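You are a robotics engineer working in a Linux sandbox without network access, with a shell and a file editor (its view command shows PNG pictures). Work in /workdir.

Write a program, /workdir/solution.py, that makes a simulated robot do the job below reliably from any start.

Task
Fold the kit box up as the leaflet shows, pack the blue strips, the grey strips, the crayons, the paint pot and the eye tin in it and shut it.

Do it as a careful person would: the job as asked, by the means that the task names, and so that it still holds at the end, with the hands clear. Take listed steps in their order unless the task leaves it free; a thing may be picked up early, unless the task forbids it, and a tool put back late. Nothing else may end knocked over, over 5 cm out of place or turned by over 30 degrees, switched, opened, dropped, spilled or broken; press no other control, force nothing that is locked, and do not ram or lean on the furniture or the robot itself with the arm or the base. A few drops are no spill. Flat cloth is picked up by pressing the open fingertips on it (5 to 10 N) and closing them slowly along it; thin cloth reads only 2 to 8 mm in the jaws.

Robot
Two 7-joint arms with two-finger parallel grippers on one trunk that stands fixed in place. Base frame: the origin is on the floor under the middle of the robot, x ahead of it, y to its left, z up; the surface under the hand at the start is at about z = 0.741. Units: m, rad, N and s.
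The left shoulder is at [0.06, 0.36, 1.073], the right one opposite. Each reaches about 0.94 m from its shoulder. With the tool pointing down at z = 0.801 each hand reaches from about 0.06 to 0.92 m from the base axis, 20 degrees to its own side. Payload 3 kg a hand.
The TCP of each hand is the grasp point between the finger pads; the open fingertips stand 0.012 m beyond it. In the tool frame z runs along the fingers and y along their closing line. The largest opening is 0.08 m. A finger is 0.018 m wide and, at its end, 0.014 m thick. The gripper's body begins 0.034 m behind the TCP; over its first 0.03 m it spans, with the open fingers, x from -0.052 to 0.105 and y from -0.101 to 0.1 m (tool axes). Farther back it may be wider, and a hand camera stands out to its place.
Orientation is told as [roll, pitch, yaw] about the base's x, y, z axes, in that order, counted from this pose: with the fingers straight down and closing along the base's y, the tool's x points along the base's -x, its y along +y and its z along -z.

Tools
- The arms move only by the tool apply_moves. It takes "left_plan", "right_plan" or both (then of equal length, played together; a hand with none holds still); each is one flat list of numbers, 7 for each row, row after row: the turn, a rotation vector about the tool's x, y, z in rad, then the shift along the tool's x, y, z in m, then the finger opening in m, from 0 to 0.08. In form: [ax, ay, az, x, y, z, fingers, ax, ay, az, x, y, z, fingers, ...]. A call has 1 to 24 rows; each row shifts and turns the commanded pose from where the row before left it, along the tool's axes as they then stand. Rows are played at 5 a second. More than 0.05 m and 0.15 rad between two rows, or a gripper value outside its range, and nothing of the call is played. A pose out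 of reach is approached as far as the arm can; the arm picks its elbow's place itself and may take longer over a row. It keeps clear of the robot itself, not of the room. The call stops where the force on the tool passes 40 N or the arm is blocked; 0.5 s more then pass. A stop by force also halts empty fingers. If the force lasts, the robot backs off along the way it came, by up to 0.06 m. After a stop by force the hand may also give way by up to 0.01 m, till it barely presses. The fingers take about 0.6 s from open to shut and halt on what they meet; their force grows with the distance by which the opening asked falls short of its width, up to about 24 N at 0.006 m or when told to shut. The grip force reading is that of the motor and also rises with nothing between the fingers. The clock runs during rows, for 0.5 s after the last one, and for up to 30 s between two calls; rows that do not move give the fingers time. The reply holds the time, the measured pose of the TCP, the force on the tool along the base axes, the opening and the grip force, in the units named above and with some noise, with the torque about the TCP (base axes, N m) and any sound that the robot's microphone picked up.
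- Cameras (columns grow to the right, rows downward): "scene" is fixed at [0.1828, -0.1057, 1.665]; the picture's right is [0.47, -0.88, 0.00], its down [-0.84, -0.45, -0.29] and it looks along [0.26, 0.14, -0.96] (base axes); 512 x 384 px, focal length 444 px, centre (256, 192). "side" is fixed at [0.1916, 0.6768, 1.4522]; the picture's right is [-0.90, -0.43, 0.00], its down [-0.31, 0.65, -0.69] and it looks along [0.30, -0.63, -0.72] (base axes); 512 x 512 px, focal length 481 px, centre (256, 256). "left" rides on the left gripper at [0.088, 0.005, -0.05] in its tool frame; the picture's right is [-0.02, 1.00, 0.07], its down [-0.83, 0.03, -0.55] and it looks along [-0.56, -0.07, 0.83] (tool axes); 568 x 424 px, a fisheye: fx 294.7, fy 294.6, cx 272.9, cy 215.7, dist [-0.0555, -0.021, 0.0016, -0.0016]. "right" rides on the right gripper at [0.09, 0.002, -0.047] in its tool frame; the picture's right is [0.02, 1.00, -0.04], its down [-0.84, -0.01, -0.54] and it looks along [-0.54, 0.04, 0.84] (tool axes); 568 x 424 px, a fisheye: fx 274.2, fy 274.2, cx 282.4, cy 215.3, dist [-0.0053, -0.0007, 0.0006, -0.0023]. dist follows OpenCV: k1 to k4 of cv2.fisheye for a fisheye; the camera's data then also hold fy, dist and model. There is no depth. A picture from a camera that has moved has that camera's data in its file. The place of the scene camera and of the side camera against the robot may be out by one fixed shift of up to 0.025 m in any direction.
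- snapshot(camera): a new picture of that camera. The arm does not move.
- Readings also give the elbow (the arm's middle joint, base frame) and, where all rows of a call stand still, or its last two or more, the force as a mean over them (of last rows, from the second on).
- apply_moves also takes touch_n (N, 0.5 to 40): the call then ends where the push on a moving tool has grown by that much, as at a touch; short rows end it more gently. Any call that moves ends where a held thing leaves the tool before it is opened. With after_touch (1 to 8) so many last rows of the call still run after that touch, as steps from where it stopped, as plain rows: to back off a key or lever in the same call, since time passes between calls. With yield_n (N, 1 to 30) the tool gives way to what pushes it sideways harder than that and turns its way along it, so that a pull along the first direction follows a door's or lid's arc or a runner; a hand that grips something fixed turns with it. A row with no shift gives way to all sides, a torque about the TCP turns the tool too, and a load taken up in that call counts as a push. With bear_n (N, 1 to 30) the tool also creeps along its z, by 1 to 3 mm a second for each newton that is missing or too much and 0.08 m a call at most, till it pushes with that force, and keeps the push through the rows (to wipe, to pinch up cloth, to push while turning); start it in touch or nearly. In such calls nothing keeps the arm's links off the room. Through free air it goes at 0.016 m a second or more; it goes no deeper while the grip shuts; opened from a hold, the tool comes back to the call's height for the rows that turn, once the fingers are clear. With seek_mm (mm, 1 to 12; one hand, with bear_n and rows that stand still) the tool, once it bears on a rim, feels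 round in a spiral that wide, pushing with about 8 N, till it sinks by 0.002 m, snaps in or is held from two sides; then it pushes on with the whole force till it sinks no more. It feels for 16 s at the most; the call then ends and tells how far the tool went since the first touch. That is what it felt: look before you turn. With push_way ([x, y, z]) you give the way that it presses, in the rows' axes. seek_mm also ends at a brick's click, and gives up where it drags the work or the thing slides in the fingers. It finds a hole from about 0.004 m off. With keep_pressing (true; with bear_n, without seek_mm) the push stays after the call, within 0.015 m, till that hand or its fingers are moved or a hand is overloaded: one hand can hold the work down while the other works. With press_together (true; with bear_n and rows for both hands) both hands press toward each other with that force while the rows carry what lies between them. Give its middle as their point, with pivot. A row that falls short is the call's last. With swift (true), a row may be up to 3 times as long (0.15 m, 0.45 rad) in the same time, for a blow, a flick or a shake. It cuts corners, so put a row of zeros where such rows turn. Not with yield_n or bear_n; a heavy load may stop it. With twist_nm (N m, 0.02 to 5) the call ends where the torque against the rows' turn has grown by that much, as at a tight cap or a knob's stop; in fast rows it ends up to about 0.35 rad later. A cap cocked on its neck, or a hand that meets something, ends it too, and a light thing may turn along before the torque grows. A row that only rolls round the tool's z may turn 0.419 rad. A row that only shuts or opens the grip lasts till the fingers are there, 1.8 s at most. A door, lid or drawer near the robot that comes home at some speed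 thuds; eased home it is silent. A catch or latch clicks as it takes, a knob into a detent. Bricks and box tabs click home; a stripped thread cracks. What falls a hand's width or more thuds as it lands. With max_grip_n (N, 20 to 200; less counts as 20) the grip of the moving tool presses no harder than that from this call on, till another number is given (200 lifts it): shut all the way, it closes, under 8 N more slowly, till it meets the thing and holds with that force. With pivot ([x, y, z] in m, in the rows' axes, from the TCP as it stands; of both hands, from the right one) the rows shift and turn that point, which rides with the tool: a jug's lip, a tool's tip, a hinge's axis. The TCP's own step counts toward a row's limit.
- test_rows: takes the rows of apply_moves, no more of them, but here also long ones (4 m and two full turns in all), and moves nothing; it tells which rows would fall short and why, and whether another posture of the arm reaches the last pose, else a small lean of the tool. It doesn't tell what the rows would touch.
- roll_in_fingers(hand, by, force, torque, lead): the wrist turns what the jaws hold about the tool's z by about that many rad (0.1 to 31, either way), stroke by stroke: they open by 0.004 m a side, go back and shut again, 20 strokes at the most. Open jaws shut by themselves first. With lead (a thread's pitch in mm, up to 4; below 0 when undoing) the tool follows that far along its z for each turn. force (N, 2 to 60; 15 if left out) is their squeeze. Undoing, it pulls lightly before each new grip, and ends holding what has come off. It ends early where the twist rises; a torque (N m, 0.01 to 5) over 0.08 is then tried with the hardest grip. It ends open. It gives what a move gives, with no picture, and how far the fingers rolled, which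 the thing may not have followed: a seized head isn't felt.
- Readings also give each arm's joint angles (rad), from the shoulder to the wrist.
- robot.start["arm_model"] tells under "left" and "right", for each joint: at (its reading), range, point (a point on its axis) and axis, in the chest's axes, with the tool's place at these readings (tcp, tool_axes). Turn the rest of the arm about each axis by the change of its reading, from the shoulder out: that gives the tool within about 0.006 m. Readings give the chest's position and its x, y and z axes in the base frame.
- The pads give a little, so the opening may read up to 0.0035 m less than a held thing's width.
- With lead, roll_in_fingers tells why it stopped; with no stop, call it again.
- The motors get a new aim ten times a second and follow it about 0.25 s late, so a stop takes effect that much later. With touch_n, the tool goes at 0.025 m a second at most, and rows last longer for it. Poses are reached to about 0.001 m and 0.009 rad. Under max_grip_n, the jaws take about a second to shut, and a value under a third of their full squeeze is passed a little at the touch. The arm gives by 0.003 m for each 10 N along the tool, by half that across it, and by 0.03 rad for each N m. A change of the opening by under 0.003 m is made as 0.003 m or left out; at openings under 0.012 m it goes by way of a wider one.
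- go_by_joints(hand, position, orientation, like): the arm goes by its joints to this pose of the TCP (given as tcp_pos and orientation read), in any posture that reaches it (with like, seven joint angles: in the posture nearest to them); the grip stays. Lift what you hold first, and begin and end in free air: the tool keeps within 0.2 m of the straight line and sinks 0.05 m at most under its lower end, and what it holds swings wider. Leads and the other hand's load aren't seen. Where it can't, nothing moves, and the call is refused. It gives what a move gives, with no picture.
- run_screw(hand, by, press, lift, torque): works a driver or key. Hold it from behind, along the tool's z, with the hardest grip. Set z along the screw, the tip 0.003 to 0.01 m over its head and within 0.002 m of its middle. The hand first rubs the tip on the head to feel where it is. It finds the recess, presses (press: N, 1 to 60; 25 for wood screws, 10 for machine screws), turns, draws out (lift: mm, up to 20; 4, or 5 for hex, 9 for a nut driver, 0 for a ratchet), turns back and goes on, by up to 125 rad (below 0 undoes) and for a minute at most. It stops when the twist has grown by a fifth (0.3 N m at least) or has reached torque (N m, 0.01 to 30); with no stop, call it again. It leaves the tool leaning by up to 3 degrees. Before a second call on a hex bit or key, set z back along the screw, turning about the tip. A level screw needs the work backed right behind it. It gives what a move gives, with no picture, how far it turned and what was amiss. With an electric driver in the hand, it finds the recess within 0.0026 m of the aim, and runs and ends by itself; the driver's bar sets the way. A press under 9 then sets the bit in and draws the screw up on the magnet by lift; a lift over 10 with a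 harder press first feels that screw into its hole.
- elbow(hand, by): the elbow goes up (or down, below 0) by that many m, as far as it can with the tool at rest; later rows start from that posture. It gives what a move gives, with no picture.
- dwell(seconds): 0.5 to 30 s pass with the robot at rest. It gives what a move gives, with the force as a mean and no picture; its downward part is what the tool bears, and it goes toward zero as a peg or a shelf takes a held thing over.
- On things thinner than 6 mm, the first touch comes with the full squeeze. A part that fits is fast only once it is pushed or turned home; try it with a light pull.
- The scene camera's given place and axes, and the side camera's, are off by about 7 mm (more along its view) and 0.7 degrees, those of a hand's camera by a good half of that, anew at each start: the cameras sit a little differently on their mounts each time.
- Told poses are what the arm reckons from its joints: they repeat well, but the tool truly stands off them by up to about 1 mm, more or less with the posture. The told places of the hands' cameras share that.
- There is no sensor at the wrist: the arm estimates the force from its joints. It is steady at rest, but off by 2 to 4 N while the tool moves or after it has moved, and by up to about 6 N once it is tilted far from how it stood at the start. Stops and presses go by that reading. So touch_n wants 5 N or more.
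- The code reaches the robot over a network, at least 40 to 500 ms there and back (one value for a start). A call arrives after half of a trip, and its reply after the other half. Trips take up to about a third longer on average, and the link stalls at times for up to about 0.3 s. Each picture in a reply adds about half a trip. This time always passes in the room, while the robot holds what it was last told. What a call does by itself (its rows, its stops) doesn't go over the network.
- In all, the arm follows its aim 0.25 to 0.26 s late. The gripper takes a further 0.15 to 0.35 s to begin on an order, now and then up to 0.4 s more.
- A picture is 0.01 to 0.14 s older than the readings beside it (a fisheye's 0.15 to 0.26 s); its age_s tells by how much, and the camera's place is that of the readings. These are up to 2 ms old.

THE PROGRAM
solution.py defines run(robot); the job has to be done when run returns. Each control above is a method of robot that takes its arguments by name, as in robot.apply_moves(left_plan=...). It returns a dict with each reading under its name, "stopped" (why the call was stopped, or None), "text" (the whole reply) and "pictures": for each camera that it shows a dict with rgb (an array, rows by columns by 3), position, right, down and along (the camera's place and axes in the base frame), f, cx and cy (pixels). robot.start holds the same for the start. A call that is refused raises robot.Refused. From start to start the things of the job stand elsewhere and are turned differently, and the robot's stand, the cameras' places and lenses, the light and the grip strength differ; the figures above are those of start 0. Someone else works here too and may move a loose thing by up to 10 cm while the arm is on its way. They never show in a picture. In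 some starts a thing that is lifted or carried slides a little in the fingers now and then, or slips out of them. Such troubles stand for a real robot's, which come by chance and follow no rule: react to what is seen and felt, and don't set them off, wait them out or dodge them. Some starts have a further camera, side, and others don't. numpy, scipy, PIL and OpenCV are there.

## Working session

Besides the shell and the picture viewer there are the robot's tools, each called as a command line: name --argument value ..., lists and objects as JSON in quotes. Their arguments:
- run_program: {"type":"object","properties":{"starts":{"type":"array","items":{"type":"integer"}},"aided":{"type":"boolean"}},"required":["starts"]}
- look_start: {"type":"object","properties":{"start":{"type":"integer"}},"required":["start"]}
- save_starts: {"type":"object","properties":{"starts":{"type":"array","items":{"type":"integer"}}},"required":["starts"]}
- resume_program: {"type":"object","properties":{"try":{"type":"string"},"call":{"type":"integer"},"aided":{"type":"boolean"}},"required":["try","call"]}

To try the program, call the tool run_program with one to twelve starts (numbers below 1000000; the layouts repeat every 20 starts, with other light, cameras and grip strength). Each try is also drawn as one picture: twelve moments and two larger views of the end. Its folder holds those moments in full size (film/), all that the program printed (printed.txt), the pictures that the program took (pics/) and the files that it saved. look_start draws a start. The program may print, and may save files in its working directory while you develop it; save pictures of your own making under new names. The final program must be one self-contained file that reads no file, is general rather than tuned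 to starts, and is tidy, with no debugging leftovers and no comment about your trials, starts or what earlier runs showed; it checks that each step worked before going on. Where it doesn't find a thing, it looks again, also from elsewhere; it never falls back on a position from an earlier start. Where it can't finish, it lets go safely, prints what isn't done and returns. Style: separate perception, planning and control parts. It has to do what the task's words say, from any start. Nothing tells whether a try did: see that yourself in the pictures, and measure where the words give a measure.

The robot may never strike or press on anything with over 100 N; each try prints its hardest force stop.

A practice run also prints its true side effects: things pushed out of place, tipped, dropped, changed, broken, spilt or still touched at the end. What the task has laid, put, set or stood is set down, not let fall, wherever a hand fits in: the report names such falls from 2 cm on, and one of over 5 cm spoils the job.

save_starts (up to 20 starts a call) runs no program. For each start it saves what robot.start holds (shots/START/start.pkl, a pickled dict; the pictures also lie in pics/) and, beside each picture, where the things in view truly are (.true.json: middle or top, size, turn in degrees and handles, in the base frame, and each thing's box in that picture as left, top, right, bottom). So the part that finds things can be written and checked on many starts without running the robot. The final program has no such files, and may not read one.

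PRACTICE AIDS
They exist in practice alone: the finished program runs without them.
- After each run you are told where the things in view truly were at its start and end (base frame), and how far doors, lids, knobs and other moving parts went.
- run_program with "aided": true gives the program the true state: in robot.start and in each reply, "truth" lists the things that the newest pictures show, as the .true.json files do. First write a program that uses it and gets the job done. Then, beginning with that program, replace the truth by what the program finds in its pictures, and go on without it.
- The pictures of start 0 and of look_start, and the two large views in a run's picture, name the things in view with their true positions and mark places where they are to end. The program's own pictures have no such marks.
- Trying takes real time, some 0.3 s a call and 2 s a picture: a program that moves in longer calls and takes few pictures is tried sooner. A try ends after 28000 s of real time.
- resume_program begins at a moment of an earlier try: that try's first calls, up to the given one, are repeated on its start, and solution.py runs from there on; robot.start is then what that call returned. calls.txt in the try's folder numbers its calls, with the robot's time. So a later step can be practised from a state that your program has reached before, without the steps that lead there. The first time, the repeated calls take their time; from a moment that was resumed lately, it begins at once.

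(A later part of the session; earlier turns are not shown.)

View /tmp/a.png

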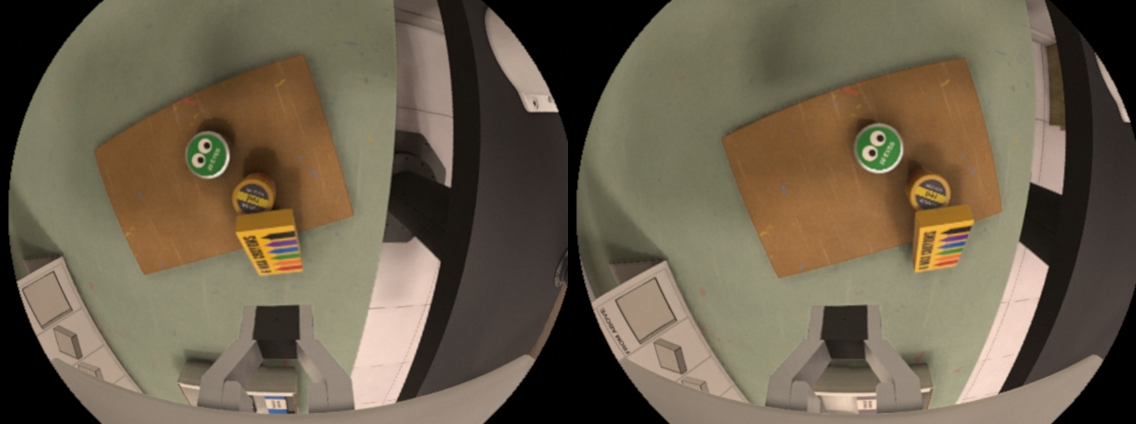

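```bash
cd /workdir && wc -l src/*.py && cat src/7_job.py
```

```text
  281 src/1_models.py
  266 src/2_perception.py
  101 src/3_things.py
  118 src/4_planning.py
  251 src/5_moves.py
  159 src/6_control.py
  588 src/7_job.py
 1764 total


class Job:
    """What is known of the scene, and the routines that the steps share."""
    TRIES = 5

    def __init__(self, robot):
        self.arms = Arms(robot)
        self.box = self.table = self.room = self.goal = self.holder = self.doubted = None
        self.waits, self.things, self.packed = {}, {}, set()
        self.overfolds = {name: flap.overfold for name, flap in FLAPS.items()}

    def attempt(self, title, undone, act):
        """Act on the parts of a step that `undone` finds left to do, until it finds none."""
        for tries in range(self.TRIES + 1):
            try:
                parts = undone(self)
                if not parts:
                    return
                if tries < self.TRIES:
                    for part in parts:
                        act(self, part)
            except (Trouble, self.arms.robot.Refused) as trouble:
                print(f"{title}: {trouble}")
                self.back_off()
        raise Trouble(f"could not {title}")

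    def back_off(self):
        """Let go, and draw the hands back the way they point; one that holds the box down goes last."""
        for hand in sorted(HANDS, key=lambda hand: hand == self.holder):
            now, opening = self.arms.at(hand), self.arms.width(hand) + (6 if self.things else 45)
            backward = -now.axes[:, 2]
            if now.place[2] < 120 or backward[2] < 0.8:
                if hand != self.holder and self.arms.width(hand) > 2:
                    self.arms.ease_off(hand, 0, opening)
                self.arms.ease_off(hand, backward * (90 if backward[2] > 0.8 else 190))
        self.holder = None

    def adopt(self, box):
        self.box, self.arms.frame = box, box.frame

    def look(self, hand):
        """Make sure, with the camera of the hand that is about to work, that the box has stayed in its place.

        A place that this camera doubted last time, and that a full inspection has confirmed, is believed.
        """
        views, frame = self.arms.views(hand), self.box.frame
        confirmed, self.doubted = self.doubted and not self.doubted.is_off(frame, 4, 2), frame
        if not confirmed and views[0].burnt.mean() < 0.35 and find_box(views, self.box, {}).frame.is_off(frame, 6, 3):
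            raise Trouble("the box has moved")
        self.doubted = None

    def inspect(self, unsure=()):
        """Measure the box and its `unsure` folds from over its working place, or else from higher up."""
        self.arms.frame, (poses, cameras) = self.goal, viewpoints(self.box)
        self.take_places(poses)
        views = self.arms.views(*cameras)
        try:
            self.adopt(find_box(views, self.box, dict(unsure)))
        except Trouble:
            self.take_places({hand: aim.shifted((-30, 0, 110)) for hand, aim in poses.items()})
            views += self.arms.views(*cameras)
            self.adopt(find_box(views, search_box(views, self.box, 200, 48, 10), dict(unsure)))
        return views

    def take_places(self, poses):
        """Bring each hand to its pose from above and from its own end of the box."""
        arms, retreats = self.arms, {}
        self.release()
        for hand, side in OWN_END.items():
            now = arms.aim(hand)
            above = now.at_height(max(now.place[2], 125))
            back = side * max(side * (poses[hand].place[1] - now.place[1]), 0)
            retreats[hand] = [above, above.shifted((0, back, 0)).opened(80)]
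        arms.play(retreats)
        for hand in HANDS:
            arms.swing(hand, poses[hand])
        self.waits = poses

    def step_back(self, hand):
        self.arms.move(hand, self.arms.aim(hand).at_height(HOVER + 10), self.waits[hand].opened(80))

    def land(self, hand, aim, doubt=5):
        """Set the fingertips on the card, which lies up to `doubt` above or below where it is thought."""
        self.arms.lower(hand, aim.shifted((CARD + doubt) * UP))
        if not self.arms.touch(hand, -(2 * doubt + 2) * UP, 0.85, 6):
            raise Trouble("there is no card under the hand")

    def hold(self, hand, aim, force):
        """Keep the box pressed on the table with this hand."""
        self.arms.move(hand, aim.shifted(HOVER * UP), aim.shifted(62 * UP))
        self.land(hand, aim)
        self.holder = hand
        self.bear_down(force)

    def bear_down(self, force):
        self.arms.press(self.holder, [self.arms.aim(self.holder)] * 6, -UP, force, keep_pressing=True)

    def release(self):
        if self.holder:
            self.arms.ease_off(self.holder, 24 * UP)
            self.holder = None


# ------------------------------------------------- finding and placing the box

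def survey(job, _):
    """Find the blank and the free part of the table, and correct the cameras' mounts on the blank."""
    arms, job.table = job.arms, None
    arms.frame = Frame(TABLE_ABOUT * UP)
    arms.reset_cameras()
    job.take_places(OVERVIEW)
    rounds = [arms.views(*HANDS)]
    box = search_box(rounds[0], Box(Frame(vec(510, 190, TABLE_ABOUT))), 200, 60, 10)
    fit = fit_box(rounds[0], box, height=True, mounts=True, reaches=(12, 8, 5, 3, 2))
    if fit.share < 0.4:
        raise Trouble("the blank is not to be seen")
    job.adopt(fit.box)
    arms.gains = {view.camera: colour_gain(view, job.box) for view in rounds[0]}
    land_on_blank(job, 18)
    job.adopt(job.box.moved((np.mean([arms.at(hand).place[2] for hand in HANDS]) - CARD) * UP))
    leave_blank(job)
    arms.frame = Frame(job.box.frame.origin)
    for poses in ROUND_THE_BLANK:
        job.take_places(poses)
        rounds.append(arms.views(*HANDS))
    views = sum(rounds, [])
    job.adopt(fit_box(views, job.box, mounts=True, reaches=(12, 8, 5, 3, 2, 2)).box)
    for pair in (rounds[0], rounds[-1]):
        if find_box(pair, job.box, {}).frame.is_off(job.box.frame, 3, 1.5):
            raise Trouble("the pictures of the blank disagree")
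    job.table = Table(views, job.box)


def land_on_blank(job, doubt):
    aims = on_blank(job.box.frame.yaw)
    job.arms.move_both({hand: [aim.at_height(HOVER), aim.at_height(55)] for hand, aim in aims.items()})
    for hand, aim in aims.items():
        job.land(hand, aim, doubt)


def leave_blank(job):
    """Lift the hands to where they see the blank, but no nearer to the trunk than the arms can fold."""
    arms, ways = job.arms, {}
    for hand in HANDS:
        aim = arms.aim(hand)
        shift = vec(max(-40, 400 - arms.frame.to_base(aim.place)[0]), 0, 150) @ arms.frame.axes
        ways[hand] = [aim.shifted(50 * UP), aim.shifted(shift).opened(80)]
    arms.move_both(ways)


def drag_blank(job, grip=0.82, stroke=80):
    """Drag the blank one stroke toward its goal; it follows the fingertips by the share `grip`."""
    arms, now = job.arms, job.box.frame
    land_on_blank(job, 5)
    shift, yaw = now.from_base(job.goal.origin) / grip, (job.goal.yaw - now.yaw) / grip
    starts = {hand: arms.at(hand) for hand in HANDS}
    length = max(np.linalg.norm(shift + turn("z", yaw) @ start.place - start.place) for start in starts.values())
    part, ramp = min(1, stroke / length), np.cumsum(np.minimum(np.arange(1, 25), 6))
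    arms.play({hand: [Aim(shift * k + turn("z", yaw * k) @ start.place, turn("z", yaw * k) @ start.axes)
                      for k in part * ramp / ramp[-1]] for hand, start in starts.items()}, bear_n=7)
    job.adopt(job.box.moved(grip * part * now.axes @ shift, grip * part * yaw))
    leave_blank(job)
    job.adopt(find_box(arms.views(*HANDS), job.box, {}))


def grip_tray(job):
    job.take_places(waiting_for({RIGHT: on_front_wall(0, 40), LEFT: Aim((0, 260, 0), attitude(-90))}))
    job.arms.move(RIGHT, on_front_wall(HOVER, 40), on_front_wall(60, 40))
    job.arms.lower(RIGHT, on_front_wall(20, 40))
    job.arms.move(RIGHT, on_front_wall(20, 7))
    if not 8 < job.arms.width(RIGHT) < 14:
        raise Trouble("the front wall is not in the jaws")


def carry_tray(job):
    job.adopt(replace(job.box, frame=job.goal))
    job.arms.move(RIGHT, on_front_wall(20.5, 7), step=8)


def let_go_of_tray(job):
    for z, opening in ((19.5, None), (19.5, 40), (HOVER, 40)):
        job.arms.move(RIGHT, on_front_wall(z, opening))


def choose_place(job, room):
    if room != job.room:
        job.room, job.goal = room, best_frame(job.table, room, job.arms.shoulders, job.box.frame)


def bring_box(job, room, distance=20, angle=6):
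    """Bring the box to the place that offers this room, if it is farther off than allowed."""
    choose_place(job, room)
    for _ in range(8):
        if not job.box.frame.is_off(job.goal, distance, angle):
            return
        if job.box.fold("inner wall") > 80:
            grip_tray(job)
            carry_tray(job)
            let_go_of_tray(job)
            job.inspect()
        else:
            drag_blank(job)
        distance, angle = 6, 2
    raise Trouble("the box does not follow the hands")


# ------------------------------------------------------------------- folding

def find_rim(arms, hand, beside, inward):
    """Set the fingertips on the table right by a flat panel's rim, coming from `beside` it; tell whether it was felt."""
    arms.move(hand, beside.at_height(HOVER), beside.at_height(40))
    arms.lower(hand, beside.at_height(8))
    arms.move(hand, beside.at_height(1.4), step=2)
    felt = arms.touch(hand, 16 * inward)
    if felt:
        arms.shift(hand, -inward)
        arms.touch(hand, -4.4 * UP, 0.4, 7)
    return felt


def lift_flap(arms, plan, fold):
    """Lift a flap by friction on its rim until a finger can push it; return how far off plan that ends.

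    A flat one is lifted twice: after the first time it stands high enough for a surer hold.
    """
    hand, out = plan.flap.hand, plan.out
    if fold < 7:
        if not find_rim(arms, hand, plan.beside(0, 6), -out):
            raise Trouble("the card's rim is not to be felt")
        low, fold = arms.at(hand, plan.point), 10
        plan.root[2] = low.place[2]
        arms.press(hand, plan.lifting(low, [0] * 6 + [2, 6, 12, 19, 26, 33]), -out, 12)
        arms.move(hand, low.shifted(8 * out + 18 * UP), low.shifted(8 * out + 4 * UP), step=5)
        arms.move(hand, low.shifted(3 * out + UP), step=2)
    else:
        arms.move(hand, plan.beside(fold, 6).at_height(HOVER))
        arms.lower(hand, plan.beside(fold, 6))
    if not arms.touch(hand, -15 * out):
        raise Trouble("the card's rim is not to be felt")
    touching, angles = arms.at(hand, plan.point), fold + vec(0, 0, 0, 0, 2, 6, 11, 16, 21, 26)
    plan.root[:2] = (touching.place - plan.rim(fold))[:2]
    arms.press(hand, plan.lifting(touching, angles), -out, 12)
    return angles[-1], arms.at(hand, plan.point).place - plan.pushing(angles[-1]).place


def fold_flap(job, name):
    arms, plan, flap, fold = job.arms, FlapPlan(name), FLAPS[name], job.box.fold(name)
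    hand, holder = flap.hand, other_hand(flap.hand)
    bring_box(job, TRAY_ROOM if name in SIDES else LID_ROOM)
    job.take_places(waiting_for({hand: plan.beside(0, 0), holder: flap.holder}))
    job.hold(holder, flap.holder, 29)
    job.look(hand)
    if fold < 30:
        fold, offset = lift_flap(arms, plan, fold)
    else:
        start, offset = plan.pushing(fold).shifted(10 * plan.out), 0
        arms.move(hand, start.at_height(HOVER))
        arms.lower(hand, start)
        if fold > flap.rest - 12:
            job.overfolds[name] = min(job.overfolds[name] + 1.4 * (flap.rest - fold), flap.overfold + 10)
    arms.move(hand, *(plan.pushing(angle).shifted(offset * np.interp(angle, (fold + 9, 90), (1, 0)))
                      for angle in np.linspace(fold + 4, 100, 10)))
    arms.move(hand, *(plan.pushing(angle) for angle in np.linspace(105, job.overfolds[name], 14)), slack=9)
    if flap.seconds:
        arms.wait(flap.seconds)
    arms.move(hand, *plan.leaving(job.overfolds[name]))
    job.step_back(hand)
    job.adopt(job.box.folded({name: flap.rest}))


def flaps_down(job, names):
    job.inspect(dict.fromkeys(names, range(0, 115, 6)))
    return [name for name in names if job.box.fold(name) < FLAPS[name].rest - 4]


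def fold_ear(job, name):
    arms, ear, side = job.arms, EARS[name], PANELS[name].parent
    sweep, pinch, leave = ear_plan(name, job.box.fold(side))
    bring_box(job, TRAY_ROOM)
    job.take_places(waiting_for({ear.hand: sweep[0], other_hand(ear.hand): ear.holder}))
    job.hold(other_hand(ear.hand), ear.holder, 20)
    job.look(ear.hand)
    arms.move(ear.hand, sweep[0].at_height(HOVER))
    arms.lower(ear.hand, sweep[0])
    arms.move(ear.hand, *sweep, step=7)
    arms.move(ear.hand, *pinch)
    arms.move(ear.hand, *leave, step=15)
    job.step_back(ear.hand)
    job.adopt(job.box.folded({name: 88, side: 87 if "front" in name else 83}))


def ears_out(job):
    views = job.inspect(dict.fromkeys(SIDES, range(70, 100, 5)))
    job.adopt(job.box.folded({name: ear_fold(views, job.box, name) for name in EARS}))
    return [name for name in EARS if job.box.fold(name) < 60]


def raise_front(job, plan):
    """Lift the flat front wall by friction on the inner wall's rim, and push it nearly upright."""
    arms, inward = job.arms, vec(0, 1, 0)
    for _ in range(4):
        if not find_rim(arms, RIGHT, plan.before_rim(), inward):
            break
        arms.press(RIGHT, plan.lifting(arms.at(RIGHT, plan.FIRST).place), inward, 12)
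        if arms.force(RIGHT) @ inward < -6:
            break
    aims = plan.raising()
    for part in (aims[:2], aims[2:4], aims[4:]):
        arms.move(RIGHT, *part, step=5)
    seen = judge_folds(arms.views(RIGHT), job.box, [{"front wall": fold} for fold in (0, 10, 84)])
    if seen.fold("front wall") < 45:
        raise Trouble("the front wall has slipped off the finger")
    job.adopt(job.box.folded(dict.fromkeys(FRONT, 50)))
    arms.move(RIGHT, *plan.reaching_over(), step=4, slack=7)


def latch(arms):
    """Pinch the double wall together with no load on its tabs, then bear on it with the palm till they click."""
    for _ in range(6):
        for openings, force in (([3] * 10, 3), ([6] * 10 + [12] * 14, 30)):
            arms.press(RIGHT, [arms.at(RIGHT).opened(opening) for opening in openings], -UP, force)
            if "click" in arms.reply["text"]:
                return
            if arms.width(RIGHT) < 6:
                raise Trouble("the front wall is not in the jaws")
    raise Trouble("the tabs have not clicked home")


def fold_front(job, _):
    """Raise the front wall, roll the inner wall over the ears and press its tabs home."""
    arms, plan, flat = job.arms, FrontPlan(), job.box.fold("wall top") == 0
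    bring_box(job, TRAY_ROOM, *((20, 6) if flat else (45, 15)))
    job.take_places(waiting_for({RIGHT: Aim((0, -60, 0), attitude(90)), LEFT: ON_BACK_WALL}))
    job.hold(LEFT, ON_BACK_WALL, 27)
    job.look(RIGHT)
    if flat:
        raise_front(job, plan)
    else:
        arms.move(RIGHT, plan.raising_again()[0].at_height(HOVER + 20))
        arms.move(RIGHT, *plan.raising_again(), step=5, slack=7)
    job.bear_down(16)
    for aim in plan.rolling() + plan.tucking():
        arms.push(RIGHT, aim)
    job.release()
    latch(arms)
    job.adopt(job.box.folded(dict.fromkeys(FRONT + SIDES, 89)))
    arms.move(RIGHT, *(arms.at(RIGHT).shifted(z * UP).opened(40) for z in (12, HOVER)), step=8)


def front_loose(job):
    """Unless its tabs hold it, the front wall springs far out."""
    bent = job.box.fold("wall top") > 0
    views = job.inspect({"front wall": range(10, 91, 10)} if bent else {})
    if min(job.box.fold(name) for name in FRONT) > 80:
        return []
    if bent:
        states = [(fold, 0, 0) for fold in range(0, 31, 5)] + [(fold, 50, 50) for fold in range(20, 81, 5)]
        job.adopt(judge_folds(views, job.box, [dict(zip(FRONT, state)) for state in states]))
    return ["front wall"]


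def raise_back_wall(job, _):
    """Tip the tray so that the left hand gets under the lid, and crease the back wall upright."""
    arms, gripping, shares = job.arms, on_front_wall(20, 6), np.linspace(0, 1, 13)
    choose_place(job, PACK_ROOM)
    grip_tray(job)
    carry_tray(job)
    arms.move(LEFT, behind_lid(320, 120, 65))
    arms.move(RIGHT, *(tipped(gripping, tip) for tip in np.linspace(2, 30, 12)))
    arms.move(LEFT, under_lid(30, 15, 65), step=15)
    arms.move_both({RIGHT: [tipped(gripping, 30 - 30 * k) for k in shares],
                    LEFT: [under_lid(30 - 30 * k, 18 + 37 * k, 65 - 10 * k) for k in shares]})
    arms.move(LEFT, under_lid(0, 62, 55), under_lid(0, 72, 55), behind_lid(112, 120, 55), behind_lid(100, 90, 52),
              behind_lid(88, 68, 45), behind_lid(76, 60, 40), step=8)
    arms.wait(15)
    arms.move(LEFT, behind_lid(100, 90, 52), behind_lid(127, 158, 55),
              *(under_lid(0, slope, 58) for slope in (60, 48, 36)), behind_lid(280, 110, 55), step=15)
    let_go_of_tray(job)
    job.adopt(job.box.folded({"back wall": 40}))


def back_wall_down(job):
    job.inspect({"back wall": range(0, 91, 4)} if job.box.fold("back wall") > 0 else {})
    return ["back wall"] * int(job.box.fold("back wall") < 28)


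# ------------------------------------------------------------------- packing

def locate(job, name):
    """Look for the loose things from above, moving on until the named one is among them."""
    arms, box, loose = job.arms, job.box.frame.origin, [other for other in KINDS if other not in job.packed]
    spots = [job.things[name].top[:2]] if name in job.things else []
    for spot in spots + [(470, -150), box[:2], (470, -320), (430, -100), (530, -200)]:
        (x, y), views = np.clip(spot, (430, -350), (530, box[1] - 120)), []
        for aside in (-45, 45):
            arms.swing(RIGHT, arms.from_base(looking_down_at(x + aside, y, box[2])))
            views += arms.views(RIGHT)
        grid = level_grid(260, 720, y - 180, y + 220, box[2] + 28, 2)
        found = {other: find_thing(views, other, job.things.get(other), grid) for other in loose}
        job.things.update({other: thing for other, thing in found.items() if thing})
        if found[name]:
            return
    raise Trouble(f"the {name} cannot be found")


def with_obstacles(job, name):
    """The thing, and points on the edges of the box and of the other things."""
    return job.things[name], np.concatenate([job.box.rim(), *(job.things[other].rim() for other in job.things
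                                                              if other != name)])


def make_room(job, name):
    """Slide a thing that is hemmed in a little way, with the shut fingertips on its top."""
    arms, (thing, obstacles) = job.arms, with_obstacles(job, name)
    aim = arms.from_base(Aim(thing.top, plan_grasp(thing, obstacles).aim.axes, 0))
    arms.move(RIGHT, aim.at_height(HOVER), aim.shifted(25 * UP))
    job.land(RIGHT, aim)
    start, shift = arms.at(RIGHT), freeing_shift(thing, obstacles) @ arms.frame.axes
    arms.press(RIGHT, [start.shifted(share * shift) for share in np.linspace(0, 1.2, 16)], -UP, 6)
    arms.ease_off(RIGHT, 70 * UP)


def pick(job, name):
    """Take the thing in the jaws, after a last look from just above it; return it as they hold it."""
    arms = job.arms
    aim = arms.from_base(plan_grasp(*with_obstacles(job, name)).aim)
    arms.move(RIGHT, aim.at_height(HOVER + 20).opened(70), aim.at_height(58).opened(70))
    thing = best_match(arms.views(RIGHT), [job.things[name]], ON_ITS_LEVEL, 0.15)
    if not thing or np.linalg.norm(thing.top - job.things[name].top) > 8:
        raise Trouble(f"the {name} has moved")
    job.things[name] = thing
    aim = arms.from_base(plan_grasp(*with_obstacles(job, name)).aim)
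    arms.move(RIGHT, *[aim.at_height(56)] * 3)
    arms.lower(RIGHT, aim)
    arms.play({RIGHT: [aim.opened(0)]}, max_grip_n=20)
    if not -6 < arms.width(RIGHT) - thing.size[1] < 4:
        raise Trouble(f"the {name} is not in the jaws")
    tcp, axes = arms.measured(RIGHT)
    return replace(thing, top=thing.top - axes[:, 1] * ((thing.top - tcp) @ axes[:, 1]))


def carry(job, thing):
    """Carry the held thing over its slot; return the aim for setting it down, allowing for a slide in the jaws."""
    arms, grip, width = job.arms, job.arms.measured(RIGHT), job.arms.width(RIGHT)
    before = best_match(arms.views(RIGHT), [thing], IN_THE_JAWS, 0.15)
    top, yaw = slot(thing, job.things["blue strips"])
    aim, height = Aim(top, attitude(yaw), None, (thing.top - grip[0]) @ grip[1]), OVER_WALLS + thing.size[2]

    def carry_to(goal, step):
        arms.move(RIGHT, goal.at_height(height), step=step)
        if arms.width(RIGHT) < width - 5:
            raise Trouble(f"the {thing.name} has slipped out of the jaws")

    carry_to(arms.aim(RIGHT, aim.point), 10)
    carry_to(Aim((0, -40, 0), attitude(90), None, aim.point), 18)
    job.look(RIGHT)
    carry_to(aim, 18)
    views, hover = arms.views(RIGHT), arms.measured(RIGHT)
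    after = before and best_match(views, [before.carried(grip, hover)], IN_THE_JAWS, 0.15)
    slide = after.carried(hover, grip).top - before.top if after else vec(0, 0, 0)
    return replace(aim, point=aim.point + slide @ grip[1])


def set_down(arms, thing, aim):
    """Lower the held thing to the aim for its top until it rests, and let go of it."""
    height = OVER_WALLS + thing.size[2]
    arms.move(RIGHT, aim.at_height(height))
    if not arms.touch(RIGHT, (aim.place[2] + 7 - height) * UP, 4, 8):
        arms.touch(RIGHT, -17 * UP, 0.75, 6)
    arms.ease_off(RIGHT, 0, arms.width(RIGHT) + 7)


def push_aside(job, thing, aim):
    """Push the first bundle of strips from where it was set down to its place."""
    arms, beside = job.arms, Aim(aim.place + (thing.size[1] / 2 + FINGER + 8, 0, -tip_depth(thing)), aim.axes, 0)
    arms.move(RIGHT, beside.at_height(OVER_WALLS))
    arms.lower(RIGHT, beside)
    arms.touch(RIGHT, (-8 - ELBOW_ROOM, 0, 0), 2, 10)
    arms.move(RIGHT, beside, beside.at_height(OVER_WALLS), step=15)
    job.things[thing.name] = replace(thing, top=thing.top - ELBOW_ROOM * arms.frame.axes[:, 0])


def pack(job, name):
    """Find the thing, free it if it is hemmed in, and put it in the box; or else back where it was."""
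    arms = job.arms
    job.packed.discard(name)
    bring_box(job, PACK_ROOM)
    locate(job, name)
    for _ in range(2):
        if plan_grasp(*with_obstacles(job, name)).leeway < 4:
            make_room(job, name)
            locate(job, name)
    thing, grip = pick(job, name), arms.measured(RIGHT)
    try:
        aim = carry(job, thing)
    except Trouble:
        if arms.width(RIGHT) > 10:
            set_down(arms, thing, arms.from_base(Aim(thing.top, grip[1], None, (thing.top - grip[0]) @ grip[1])))
        raise
    set_down(arms, thing, aim)
    job.things[name] = thing.carried(grip, arms.measured(RIGHT))
    job.packed.add(name)
    arms.move(RIGHT, arms.aim(RIGHT).at_height(OVER_WALLS), step=10)
    if name == "blue strips":
        push_aside(job, job.things[name], aim)


def unpacked(job, name):
    if name in job.packed:
        views = job.inspect()
        last = job.things[name]
        guesses = [replace(last, top=last.top + shift) for shift in level_grid(-8, 9, -8, 9, 0, 8).reshape(-1, 3)[::2]]
        thing = best_match(views, guesses, FREE * (1, 1, 1, 1, 1, 1, 0), 0.15)
        if thing:
            job.things[name] = thing
            if lies_inside(thing, job.box):
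                return []
    return [name]


# ------------------------------------------------------------------ shutting

def lower_lid(job):
    """Bring the lid down till its tuck is over the front wall; the right hand keeps the tray in place."""
    arms, leant = job.arms, attitude(90, 40, -90)
    backstop = Aim((0, -78.5, 41), leant, 60, NOSE)
    closing = [behind_lid(*on_lid(fold, distance), np.interp(fold, (10, 45, 70), (48, 40, 20)), 18)
               for fold, distance in ((8, 35), (16, 36), (25, 37), (33, 39), (40, 42),
                                      (46, 46), (52, 52), (58, 60), (64, 68), (70, 75))]
    job.hold(RIGHT, Aim((0, -72.5, WALL), leant, 60, HEEL), 16)
    arms.move(LEFT, behind_lid(320, 110, 55, 18), behind_lid(280, 80, 55, 18), under_lid(0, 26, 55, 18))
    arms.move(LEFT, *(under_lid(0, slope, 55, 18) for slope in (36, 48, 60, 72)), behind_lid(112, 120, 55, 18),
              behind_lid(98, 88, 52, 18), closing[0], step=12)
    arms.move(LEFT, *closing[1:5], step=4)
    job.release()
    arms.move(RIGHT, backstop.shifted((0, -14, 34)), backstop.shifted((0, -14, 0)), backstop, step=12)
    arms.move(LEFT, *closing[5:], step=4)
    arms.move(LEFT, *(astride_lid(70, yaw, -7) for yaw in np.linspace(-90, 0, 14)), astride_lid(70))
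    arms.move(RIGHT, backstop.shifted((-15, -36, 9)), against_tuck(70, 35).shifted((0, -18, 15)))


def shut(job, _):
    """Lower the lid, bend its tuck in behind the front wall and press it home."""
    arms, tucked = job.arms, against_tuck(72.5, 108)
    lower_lid(job)
    arms.move(RIGHT, *(against_tuck(70, fold) for fold in (35, 35, 50, 60, 70, 80, 90, 100, 108)))
    arms.move_both({RIGHT: [tucked], LEFT: [astride_lid(72.5)]})
    arms.move(LEFT, astride_lid(77.5), step=2)
    arms.move_both({RIGHT: [tucked.shifted((0, -8, 0))], LEFT: [astride_lid(80)]}, step=3)
    arms.move_both({RIGHT: [tucked.shifted((0, -40, 10))], LEFT: [astride_lid(85)]}, step=10)
    arms.move(LEFT, astride_lid(88.5), step=2)
    arms.wait(20)
    arms.shift(LEFT, (0, 4, 60), step=3)
    job.adopt(job.box.folded({"back wall": 89, "lid": 91, "tuck": 90}))


def lid_open(job):
    job.inspect({"back wall": range(20, 91, 5), "lid": range(0, 94, 3)})
    return ["lid"] * int(job.box.fold("back wall") + job.box.fold("lid") < 175)


# ------------------------------------------------------------------- the job

STEPS = [
    ("find the blank", lambda job: [] if job.table else ["blank"], survey),
    ("bring the blank within reach",
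     lambda job: [] if job.goal and not job.box.frame.is_off(job.goal, 6, 2) else [TRAY_ROOM],
     partial(bring_box, distance=6, angle=2)),
    ("fold the sides up", partial(flaps_down, names=SIDES), fold_flap),
    ("fold the ears in", ears_out, fold_ear),
    ("lock the front wall", front_loose, fold_front),
    ("crease the lid's flaps", partial(flaps_down, names=LID_FLAPS), fold_flap),
    ("raise the back wall", back_wall_down, raise_back_wall),
    *((f"pack the {name}", partial(unpacked, name=name), pack) for name in KINDS),
    ("shut the lid", lid_open, shut),
]


def run(robot):
    job = Job(robot)
    for index, step in enumerate(STEPS):
        try:
            job.attempt(*step)
        except (Trouble, robot.Refused):
            print("Not done:", "; ".join(title for title, _, _ in STEPS[index:]))
            return
    print("The box is folded, packed and shut.")
```

```bash
cd /workdir && cat src/3_things.py
```

```text
def printed_top(name, points):
    """The colours of a thing's top at points in its own frame, and which of the points lie on it."""
    kind, x, y = KINDS[name], points[..., 0], points[..., 1]
    colours = np.full(points.shape, kind.ground, np.float32)
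    for colour, *shape in kind.prints:
        if len(shape) == 3:
            depth = shape[2] - np.hypot(x - shape[0], y - shape[1])
        else:
            depth = np.minimum.reduce([x - shape[0], shape[1] - x, y - shape[2], shape[3] - y])
        colours += np.clip(0.5 + depth / 2.5, 0, 1)[..., None] * (colour - colours)
    across = points[..., :2] / (np.divide(kind.size[:2], 2) - 0.5)
    return colours, np.linalg.norm(across, 2 if kind.round else np.inf, axis=-1) < 1


def shades(colours):
    return np.log(np.nan_to_num(colours, nan=90) + 20)


def pattern(colours, mask, blur):
    """The shades within the mask, blurred, as a unit vector that ignores sloping light and most of a cast."""
    weight = np.repeat(mask[..., None], 3, 2).astype(np.float32)
    total, share = (cv2.GaussianBlur(image, (0, 0), blur)[mask] for image in (shades(colours) * weight, weight))
    values = total / share
    for ramp in np.nonzero(mask):
        ramp = unit(ramp - ramp.mean())
        values = values - (ramp * (ramp @ values.mean(1)))[:, None]
    return unit((values - 0.7 * values.mean(0) - 0.3 * values.mean()).ravel())


def likely_places(view, name, grid, count):
    """The poses on a level grid at which the picture looks most like the thing's top."""
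    colours = view.sample(cv2.GaussianBlur(view.rgb, (0, 0), 1), grid)
    image, pitch = shades(colours), grid[1, 0, 0] - grid[0, 0, 0]
    half = pitch * np.ceil(np.hypot(*KINDS[name].size[:2]) / 2 / pitch)
    patch = level_grid(-half, half + 1, -half, half + 1, 0, pitch)
    yaws, scores = np.arange(0, 360, 10), []
    for yaw in yaws:
        drawn, mask = printed_top(name, patch @ turn("z", yaw))
        kernel = np.zeros_like(drawn)
        kernel[mask] = pattern(drawn, mask, 0.7).reshape(-1, 3)
        match = sum(cv2.filter2D(image[..., k], -1, kernel[..., k]) for k in range(3))
        mean, square = (cv2.filter2D(image ** power, -1, mask / mask.sum()) for power in (1, 2))
        scores.append(match / np.sqrt(mask.sum() * ((square - mean ** 2).sum(2) + 0.27 * mean.var(2) + 0.03)))
    best = np.max(scores, 0) * np.isfinite(colours[..., 0])
    peaks = sorted(zip(*np.nonzero(best == ndimage.maximum_filter(best, 15))), key=lambda at: -best[at])
    return [Thing(name, grid[at], turn("z", yaws[np.argmax(scores, 0)[at]])) for at in peaks[:count]]


FREE = vec(30, 30, 30, 2, 2, 30, 0.3)  # doubts about a thing's shift, turn and scale
ON_ITS_LEVEL = vec(30, 30, 0, 0, 0, 30, 0)
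IN_THE_JAWS = vec(30, 30, 0, 0, 0, 0, 0)


def fit_thing(views, thing, doubt):
    """Fit the print on a thing's top to the pictures; return the thing and the likeness (up to 1)."""
    length, width, _ = np.ceil(np.divide(KINDS[thing.name].size, 2))
    patch = level_grid(-length, length + 1, -width, width + 1, 0, 1)
    drawn, on_top = printed_top(thing.name, patch)
    steps = np.diag([0.4, 0.4, 0.4, 1, 1, 1, 0.01])[doubt > 0]
    prior, total = np.diag(0.03 * (steps.sum(1) / doubt[doubt > 0]) ** 2), np.zeros(len(steps))

    def points(guess):
        return guess.top + guess.scale * patch @ guess.axes.T

    def in_sight(view):
        hidden = rays_hit(view.hands, view.eye, (points(thing) - view.eye).reshape(-1, 3), 0.9)
        return on_top & np.isfinite(view.sample(view.brightness, points(thing))) & ~hidden.reshape(on_top.shape)

    def seen(guess):
        return np.concatenate([pattern(view.sample(view.rgb, points(guess)), mask, blur) for view, mask in masks])

    for blur in (4, 2, 0.8):
        masks = [(view, mask) for view, mask in zip(views, map(in_sight, views)) if mask.sum() > 0.6 * on_top.sum()]
        if not masks:
            return thing, 0.0
        wanted = np.concatenate([pattern(drawn, mask, blur) for _, mask in masks])
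        for _ in range(6):
            slopes = np.array([seen(thing.changed(step)) - seen(thing.changed(-step)) for step in steps]) / 2
            change = np.linalg.solve(slopes @ slopes.T + prior, slopes @ (wanted - seen(thing)) - prior @ total)
            change /= max(1, np.abs(change).max() / 8)
            thing, total = thing.changed(change @ steps), total + change
    return thing, float(wanted @ seen(thing)) / len(masks)


ALIKE = {"blue strips": 0.88, "grey strips": 0.88, "crayons": 0.62, "paint pot": 0.75, "eye tin": 0.6}


def best_match(views, guesses, doubt, leniency=0.0):
    """The best of the guesses once fitted to the pictures, or None if none is borne out."""
    fits = [fit_thing(views, guess, doubt) for guess in guesses]
    fits = [(thing, likeness) for thing, likeness in fits
            if likeness > ALIKE[thing.name] - leniency and abs(thing.scale - 1) < 0.16]
    return max(fits, key=lambda fit: fit[1])[0] if fits else None


def find_thing(views, name, last_seen, grid):
    """Find a thing where it was last seen, or else with its top about on the grid."""
    return (last_seen and best_match(views, [last_seen], FREE)
            or best_match(views, [guess for view in views for guess in likely_places(view, name, grid, 2)], FREE))
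```

```bash
cd /workdir && cat src/1_models.py
```

```text
"""Fold the kit box, pack the five things in it and shut it.

Lengths are in mm and angles in degrees. The box's frame lies on the table under
the middle of its base, with x away from the robot and y toward the lid.
"""
from collections import namedtuple
from dataclasses import dataclass, field, replace
from functools import partial

import cv2
import numpy as np
from scipy import ndimage, optimize
from scipy.spatial import KDTree
from scipy.spatial.transform import Rotation

LEFT, RIGHT = HANDS = ("left", "right")


class Trouble(Exception):
    """A step did not go as it should."""


# ------------------------------------------------------------------ geometry

def vec(*values):
    return np.array(values, float)


UP = vec(0, 0, 1)
FINGERS_DOWN = np.diag([-1.0, 1.0, -1.0])


def sin(angle):
    return np.sin(np.radians(angle))


def cos(angle):
    return np.cos(np.radians(angle))


def unit(v):
    return v / (np.linalg.norm(v, axis=-1, keepdims=True) + 1e-12)


def wrap(angle, period=360):
    return (angle + period / 2) % period - period / 2


def bearing(direction):
    return np.degrees(np.arctan2(direction[1], direction[0]))


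def turn(axis, angle):
    return Rotation.from_euler(axis, angle, degrees=True).as_matrix()


def attitude(yaw, lean=0, toward=0):
    """Tool axes: fingers down at this yaw, then the wrist leant toward a bearing."""
    return turn("z", toward) @ turn("y", lean) @ turn("z", yaw - toward) @ FINGERS_DOWN


@dataclass(frozen=True)
class Frame:
    """An upright frame within the base frame."""
    origin: np.ndarray
    yaw: float = 0.0

    @property
    def axes(self):
        return turn("z", self.yaw)

    def to_base(self, points):
        return self.origin + np.asarray(points, float) @ self.axes.T

    def from_base(self, points):
        return (np.asarray(points, float) - self.origin) @ self.axes

    def is_off(self, other, distance, angle):
        return np.linalg.norm((self.origin - other.origin)[:2]) > distance or abs(self.yaw - other.yaw) > angle


def prism(outline, low, high):
    """The half-spaces (normals, offsets) of a convex outline drawn out along z."""
    corners = np.c_[outline, np.zeros(len(outline))]
    normals = unit(np.cross(np.roll(corners, -1, 0) - corners, UP))
    normals *= np.sign(normals[0] @ (corners[0] - corners.mean(0)))
    return np.r_[normals, [UP, -UP]], np.r_[(normals * corners).sum(1), high, -low]


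def placed(solid, axes, origin):
    normals = solid[0] @ axes.T
    return normals, solid[1] + normals @ origin


def trace(solids, eye, rays):
    """At what multiple of its length each ray first meets a solid, and the normal there if that is an underside."""
    nearest, undersides = np.full(len(rays), np.inf), np.full(rays.shape, np.nan)
    for normals, offsets in solids:
        slope = rays @ normals.T + 1e-12
        reach = (offsets - normals @ eye) / slope
        entries = np.where(slope < 0, reach, 0)
        enter = entries.max(1, initial=0)
        hit = enter < np.minimum(np.where(slope > 0, reach, np.inf).min(1), nearest)
        nearest[hit] = enter[hit]
        undersides[hit] = np.where(entries[hit, -1:] == enter[hit, None], normals[-1], np.nan)
    return nearest, undersides


def rays_hit(solids, eye, rays, within=np.inf):
    return trace(solids, eye, rays)[0] < within


def oblong(x0, x1, y0, y1):
    return np.array([(x0, y0), (x1, y0), (x1, y1), (x0, y1)], float)


def along_outline(outline, spacing):
    """Evenly spaced points on a closed outline, and its direction at each."""
    points, directions = [], []
    for a, b in zip(outline, np.roll(outline, -1, 0)):
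        count = max(1, round(np.linalg.norm(b - a) / spacing))
        points += [a + (b - a) * (k + 0.5) / count for k in range(count)]
        directions += [unit(b - a)] * count
    return np.array(points), np.array(directions)


# ------------------------------------------------- shapes of the box and hand

CARD = 3.0
WALL = 47.0
HALF_X, HALF_Y = 81.5, 76.5
LID_HALF, LID_LENGTH = 76.5, 143.5

Panel = namedtuple("Panel", "parent outward crease outline")


def cut_blank():
    """The panels of the flat blank; each is creased `crease` mm along `outward`."""
    back, front = vec(0, 1, 0), vec(0, -1, 0)
    panels = {
        "base": Panel(None, back, 0, oblong(-HALF_X, HALF_X, -HALF_Y, HALF_Y)),
        "front wall": Panel("base", front, HALF_Y, oblong(-HALF_X, HALF_X, -123.5, -HALF_Y)),
        "wall top": Panel("front wall", front, 123.5, oblong(-79, 79, -130.5, -123.5)),
        "inner wall": Panel("wall top", front, 130.5,
                            vec((-79, -130.5), (-76, -175.5), (76, -175.5), (79, -130.5))),
        "back wall": Panel("base", back, HALF_Y, oblong(-HALF_X, HALF_X, HALF_Y, 123.5)),
        "lid": Panel("back wall", back, 123.5, oblong(-77.5, 77.5, 123.5, 267)),
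        "tuck": Panel("lid", back, 267, vec((-72, 267), (72, 267), (60.5, 305.5), (-60.5, 305.5))),
    }
    front_ear = vec((84.5, -73), (126.5, -73), (126.5, -115), (116.5, -133), (84.5, -133))
    back_ear = vec((84.5, 73), (126.5, 73), (126.5, 110), (116.5, 128), (84.5, 128))
    wing = vec((76.5, 129.5), (84, 131.5), (92, 137), (98, 143.5), (108, 158), (115.5, 174),
               (115.5, 245), (76.5, 260))
    for end, sign in (("near", -1), ("far", 1)):
        mirror, outward, side = (sign, 1), vec(sign, 0, 0), f"{end} side"
        panels[side] = Panel("base", outward, HALF_X, oblong(HALF_X, 128.5, -73, 73) * mirror)
        panels[f"{end} front ear"] = Panel(side, front, 73, front_ear * mirror)
        panels[f"{end} back ear"] = Panel(side, back, 73, back_ear * mirror)
        panels[f"{end} wing"] = Panel("lid", outward, LID_HALF, wing * mirror)
        panels[f"{end} tab"] = Panel("inner wall", front, 175.5, oblong(28, 61, -178.5, -175.5) * mirror)
    return panels


PANELS = cut_blank()
SLABS = {name: prism(panel.outline, 0, CARD) for name, panel in PANELS.items()}
RIMS = {name: along_outline(np.c_[panel.outline, [CARD / 2] * len(panel.outline)], 4)
        for name, panel in PANELS.items()}


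def hangs_on(name, other):
    return name is not None and (name == other or hangs_on(PANELS[name].parent, other))


@dataclass(frozen=True)
class Box:
    """Where the box is and how far each of its creases is folded."""
    frame: Frame
    folds: dict = field(default_factory=dict)

    def fold(self, name):
        return self.folds.get(name, 0.0)

    def folded(self, folds):
        return replace(self, folds={**self.folds, **folds})

    def moved(self, shift, yaw=0.0):
        return replace(self, frame=Frame(self.frame.origin + shift, self.frame.yaw + yaw))

    def placements(self):
        """For each panel, the (axes, origin) that take the flat blank to the base frame."""
        result = {None: (self.frame.axes, self.frame.origin)}
        for name, panel in PANELS.items():
            axes, origin = result[panel.parent]
            point, axis = crease_line(name)
            bend = Rotation.from_rotvec(axis * np.radians(self.fold(name))).as_matrix()
            result[name] = axes @ bend, origin + axes @ (point - bend @ point)
        del result[None]
        return result

    def solids(self):
        return [placed(SLABS[name], *where) for name, where in self.placements().items()]

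    def rim(self):
        """Points along the edges of all panels."""
        return np.concatenate([RIMS[name][0] @ axes.T + origin for name, (axes, origin) in self.placements().items()])


def crease_line(name):
    panel = PANELS[name]
    return panel.outward * panel.crease + UP * CARD / 2, np.cross(panel.outward, UP)


def hand_solids(tcp, axes, opening):
    """A gripper with its camera and wrist, drawn a little large."""
    blocks = [(-26, 26, -105, 105, -60, -31), (-35, 35, -105, 105, -104, -52),
              (-56, -30, -19, 19, -89, -42), (-60, 60, -60, 60, -300, -100)]
    for thickness, low, high in ((18, -6, 15), (30, -34, -3)):
        inner, outer = opening / 2 - 3, opening / 2 + thickness
        blocks += [(-13, 13, inner, outer, low, high), (-13, 13, -outer, -inner, low, high)]
    blocks += [(76, 116, -20, 22, -89, -45), (30, 85, -9, 11, -104, -61)]
    return [placed(prism(oblong(*block[:4]), *block[4:]), axes, tcp) for block in blocks]



# -------------------------------------------------------- the things to pack

Kind = namedtuple("Kind", "size round ground prints")

WHITE, INK, YELLOW = (195, 182, 160), (45, 40, 35), (190, 155, 55)
WAX = (145, 55, 45), (185, 100, 50), (70, 115, 55), (55, 80, 135), (100, 60, 110), INK
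LABEL = [(WHITE, -15.1, 15.1, -20, 20), ((140, 128, 110), -12, 12, -7, 7)]

# A print is a colour with (x0, x1, y0, y1) of an oblong or (x, y, radius) of a disc.
KINDS = {
    "blue strips": Kind((107, 29.7, 18.5), False, (48, 78, 130), LABEL),
    "grey strips": Kind((107, 29.7, 18.5), False, (100, 90, 90), LABEL),
    "crayons": Kind((85, 46, 18), False, YELLOW, [
        ((105, 88, 48), -36, 36, 9, 19.5),
        *((colour, 12.3 * k - 35.2, 12.3 * k - 26.3, -30, 2.5) for k, colour in enumerate(WAX))]),
    "paint pot": Kind((37, 37, 34.5), True, (165, 120, 55), [
        ((76, 66, 58), 0, 0, 14.2), ((172, 145, 45), -14.5, 14.5, -4, 4)]),
    "eye tin": Kind((45, 45, 22), True, (150, 150, 130), [
        ((52, 102, 50), 0, 0, 20), ((115, 145, 102), -10.5, 10.5, -11, -5.7),
        *((WHITE, x, 5, 6.9) for x in (-7.5, 7.5)), *((INK, x, 4, 3.1) for x in (-6.7, 8.3))]),
}


@dataclass(frozen=True)
class Thing:
    """A thing to pack: the middle and the axes of its top in the base frame, and its scale."""
    name: str
    top: np.ndarray
    axes: np.ndarray
    scale: float = 1.0

    @property
    def size(self):
        return np.multiply(KINDS[self.name].size, (self.scale, self.scale, 1))

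    @property
    def yaw(self):
        return bearing(self.axes[:, 0])

    def changed(self, by):
        """Shifted, turned about its own axes and scaled by seven numbers."""
        return Thing(self.name, self.top + self.axes @ by[:3],
                     self.axes @ Rotation.from_rotvec(np.radians(by[3:6])).as_matrix(), self.scale + by[6])

    def carried(self, start, end):
        """Where it comes to as the hand that holds it goes from one (tcp, axes) to another."""
        spin = end[1] @ start[1].T
        return replace(self, top=end[0] + spin @ (self.top - start[0]), axes=spin @ self.axes)

    def rim(self):
        """Points along the edge of its top."""
        if KINDS[self.name].round:
            outline = np.array([(cos(angle), sin(angle)) for angle in range(0, 360, 6)])
        else:
            outline = along_outline(oblong(-1, 1, -1, 1), 0.05)[0]
        return self.top + (outline * self.size[:2] / 2) @ self.axes[:, :2].T
```

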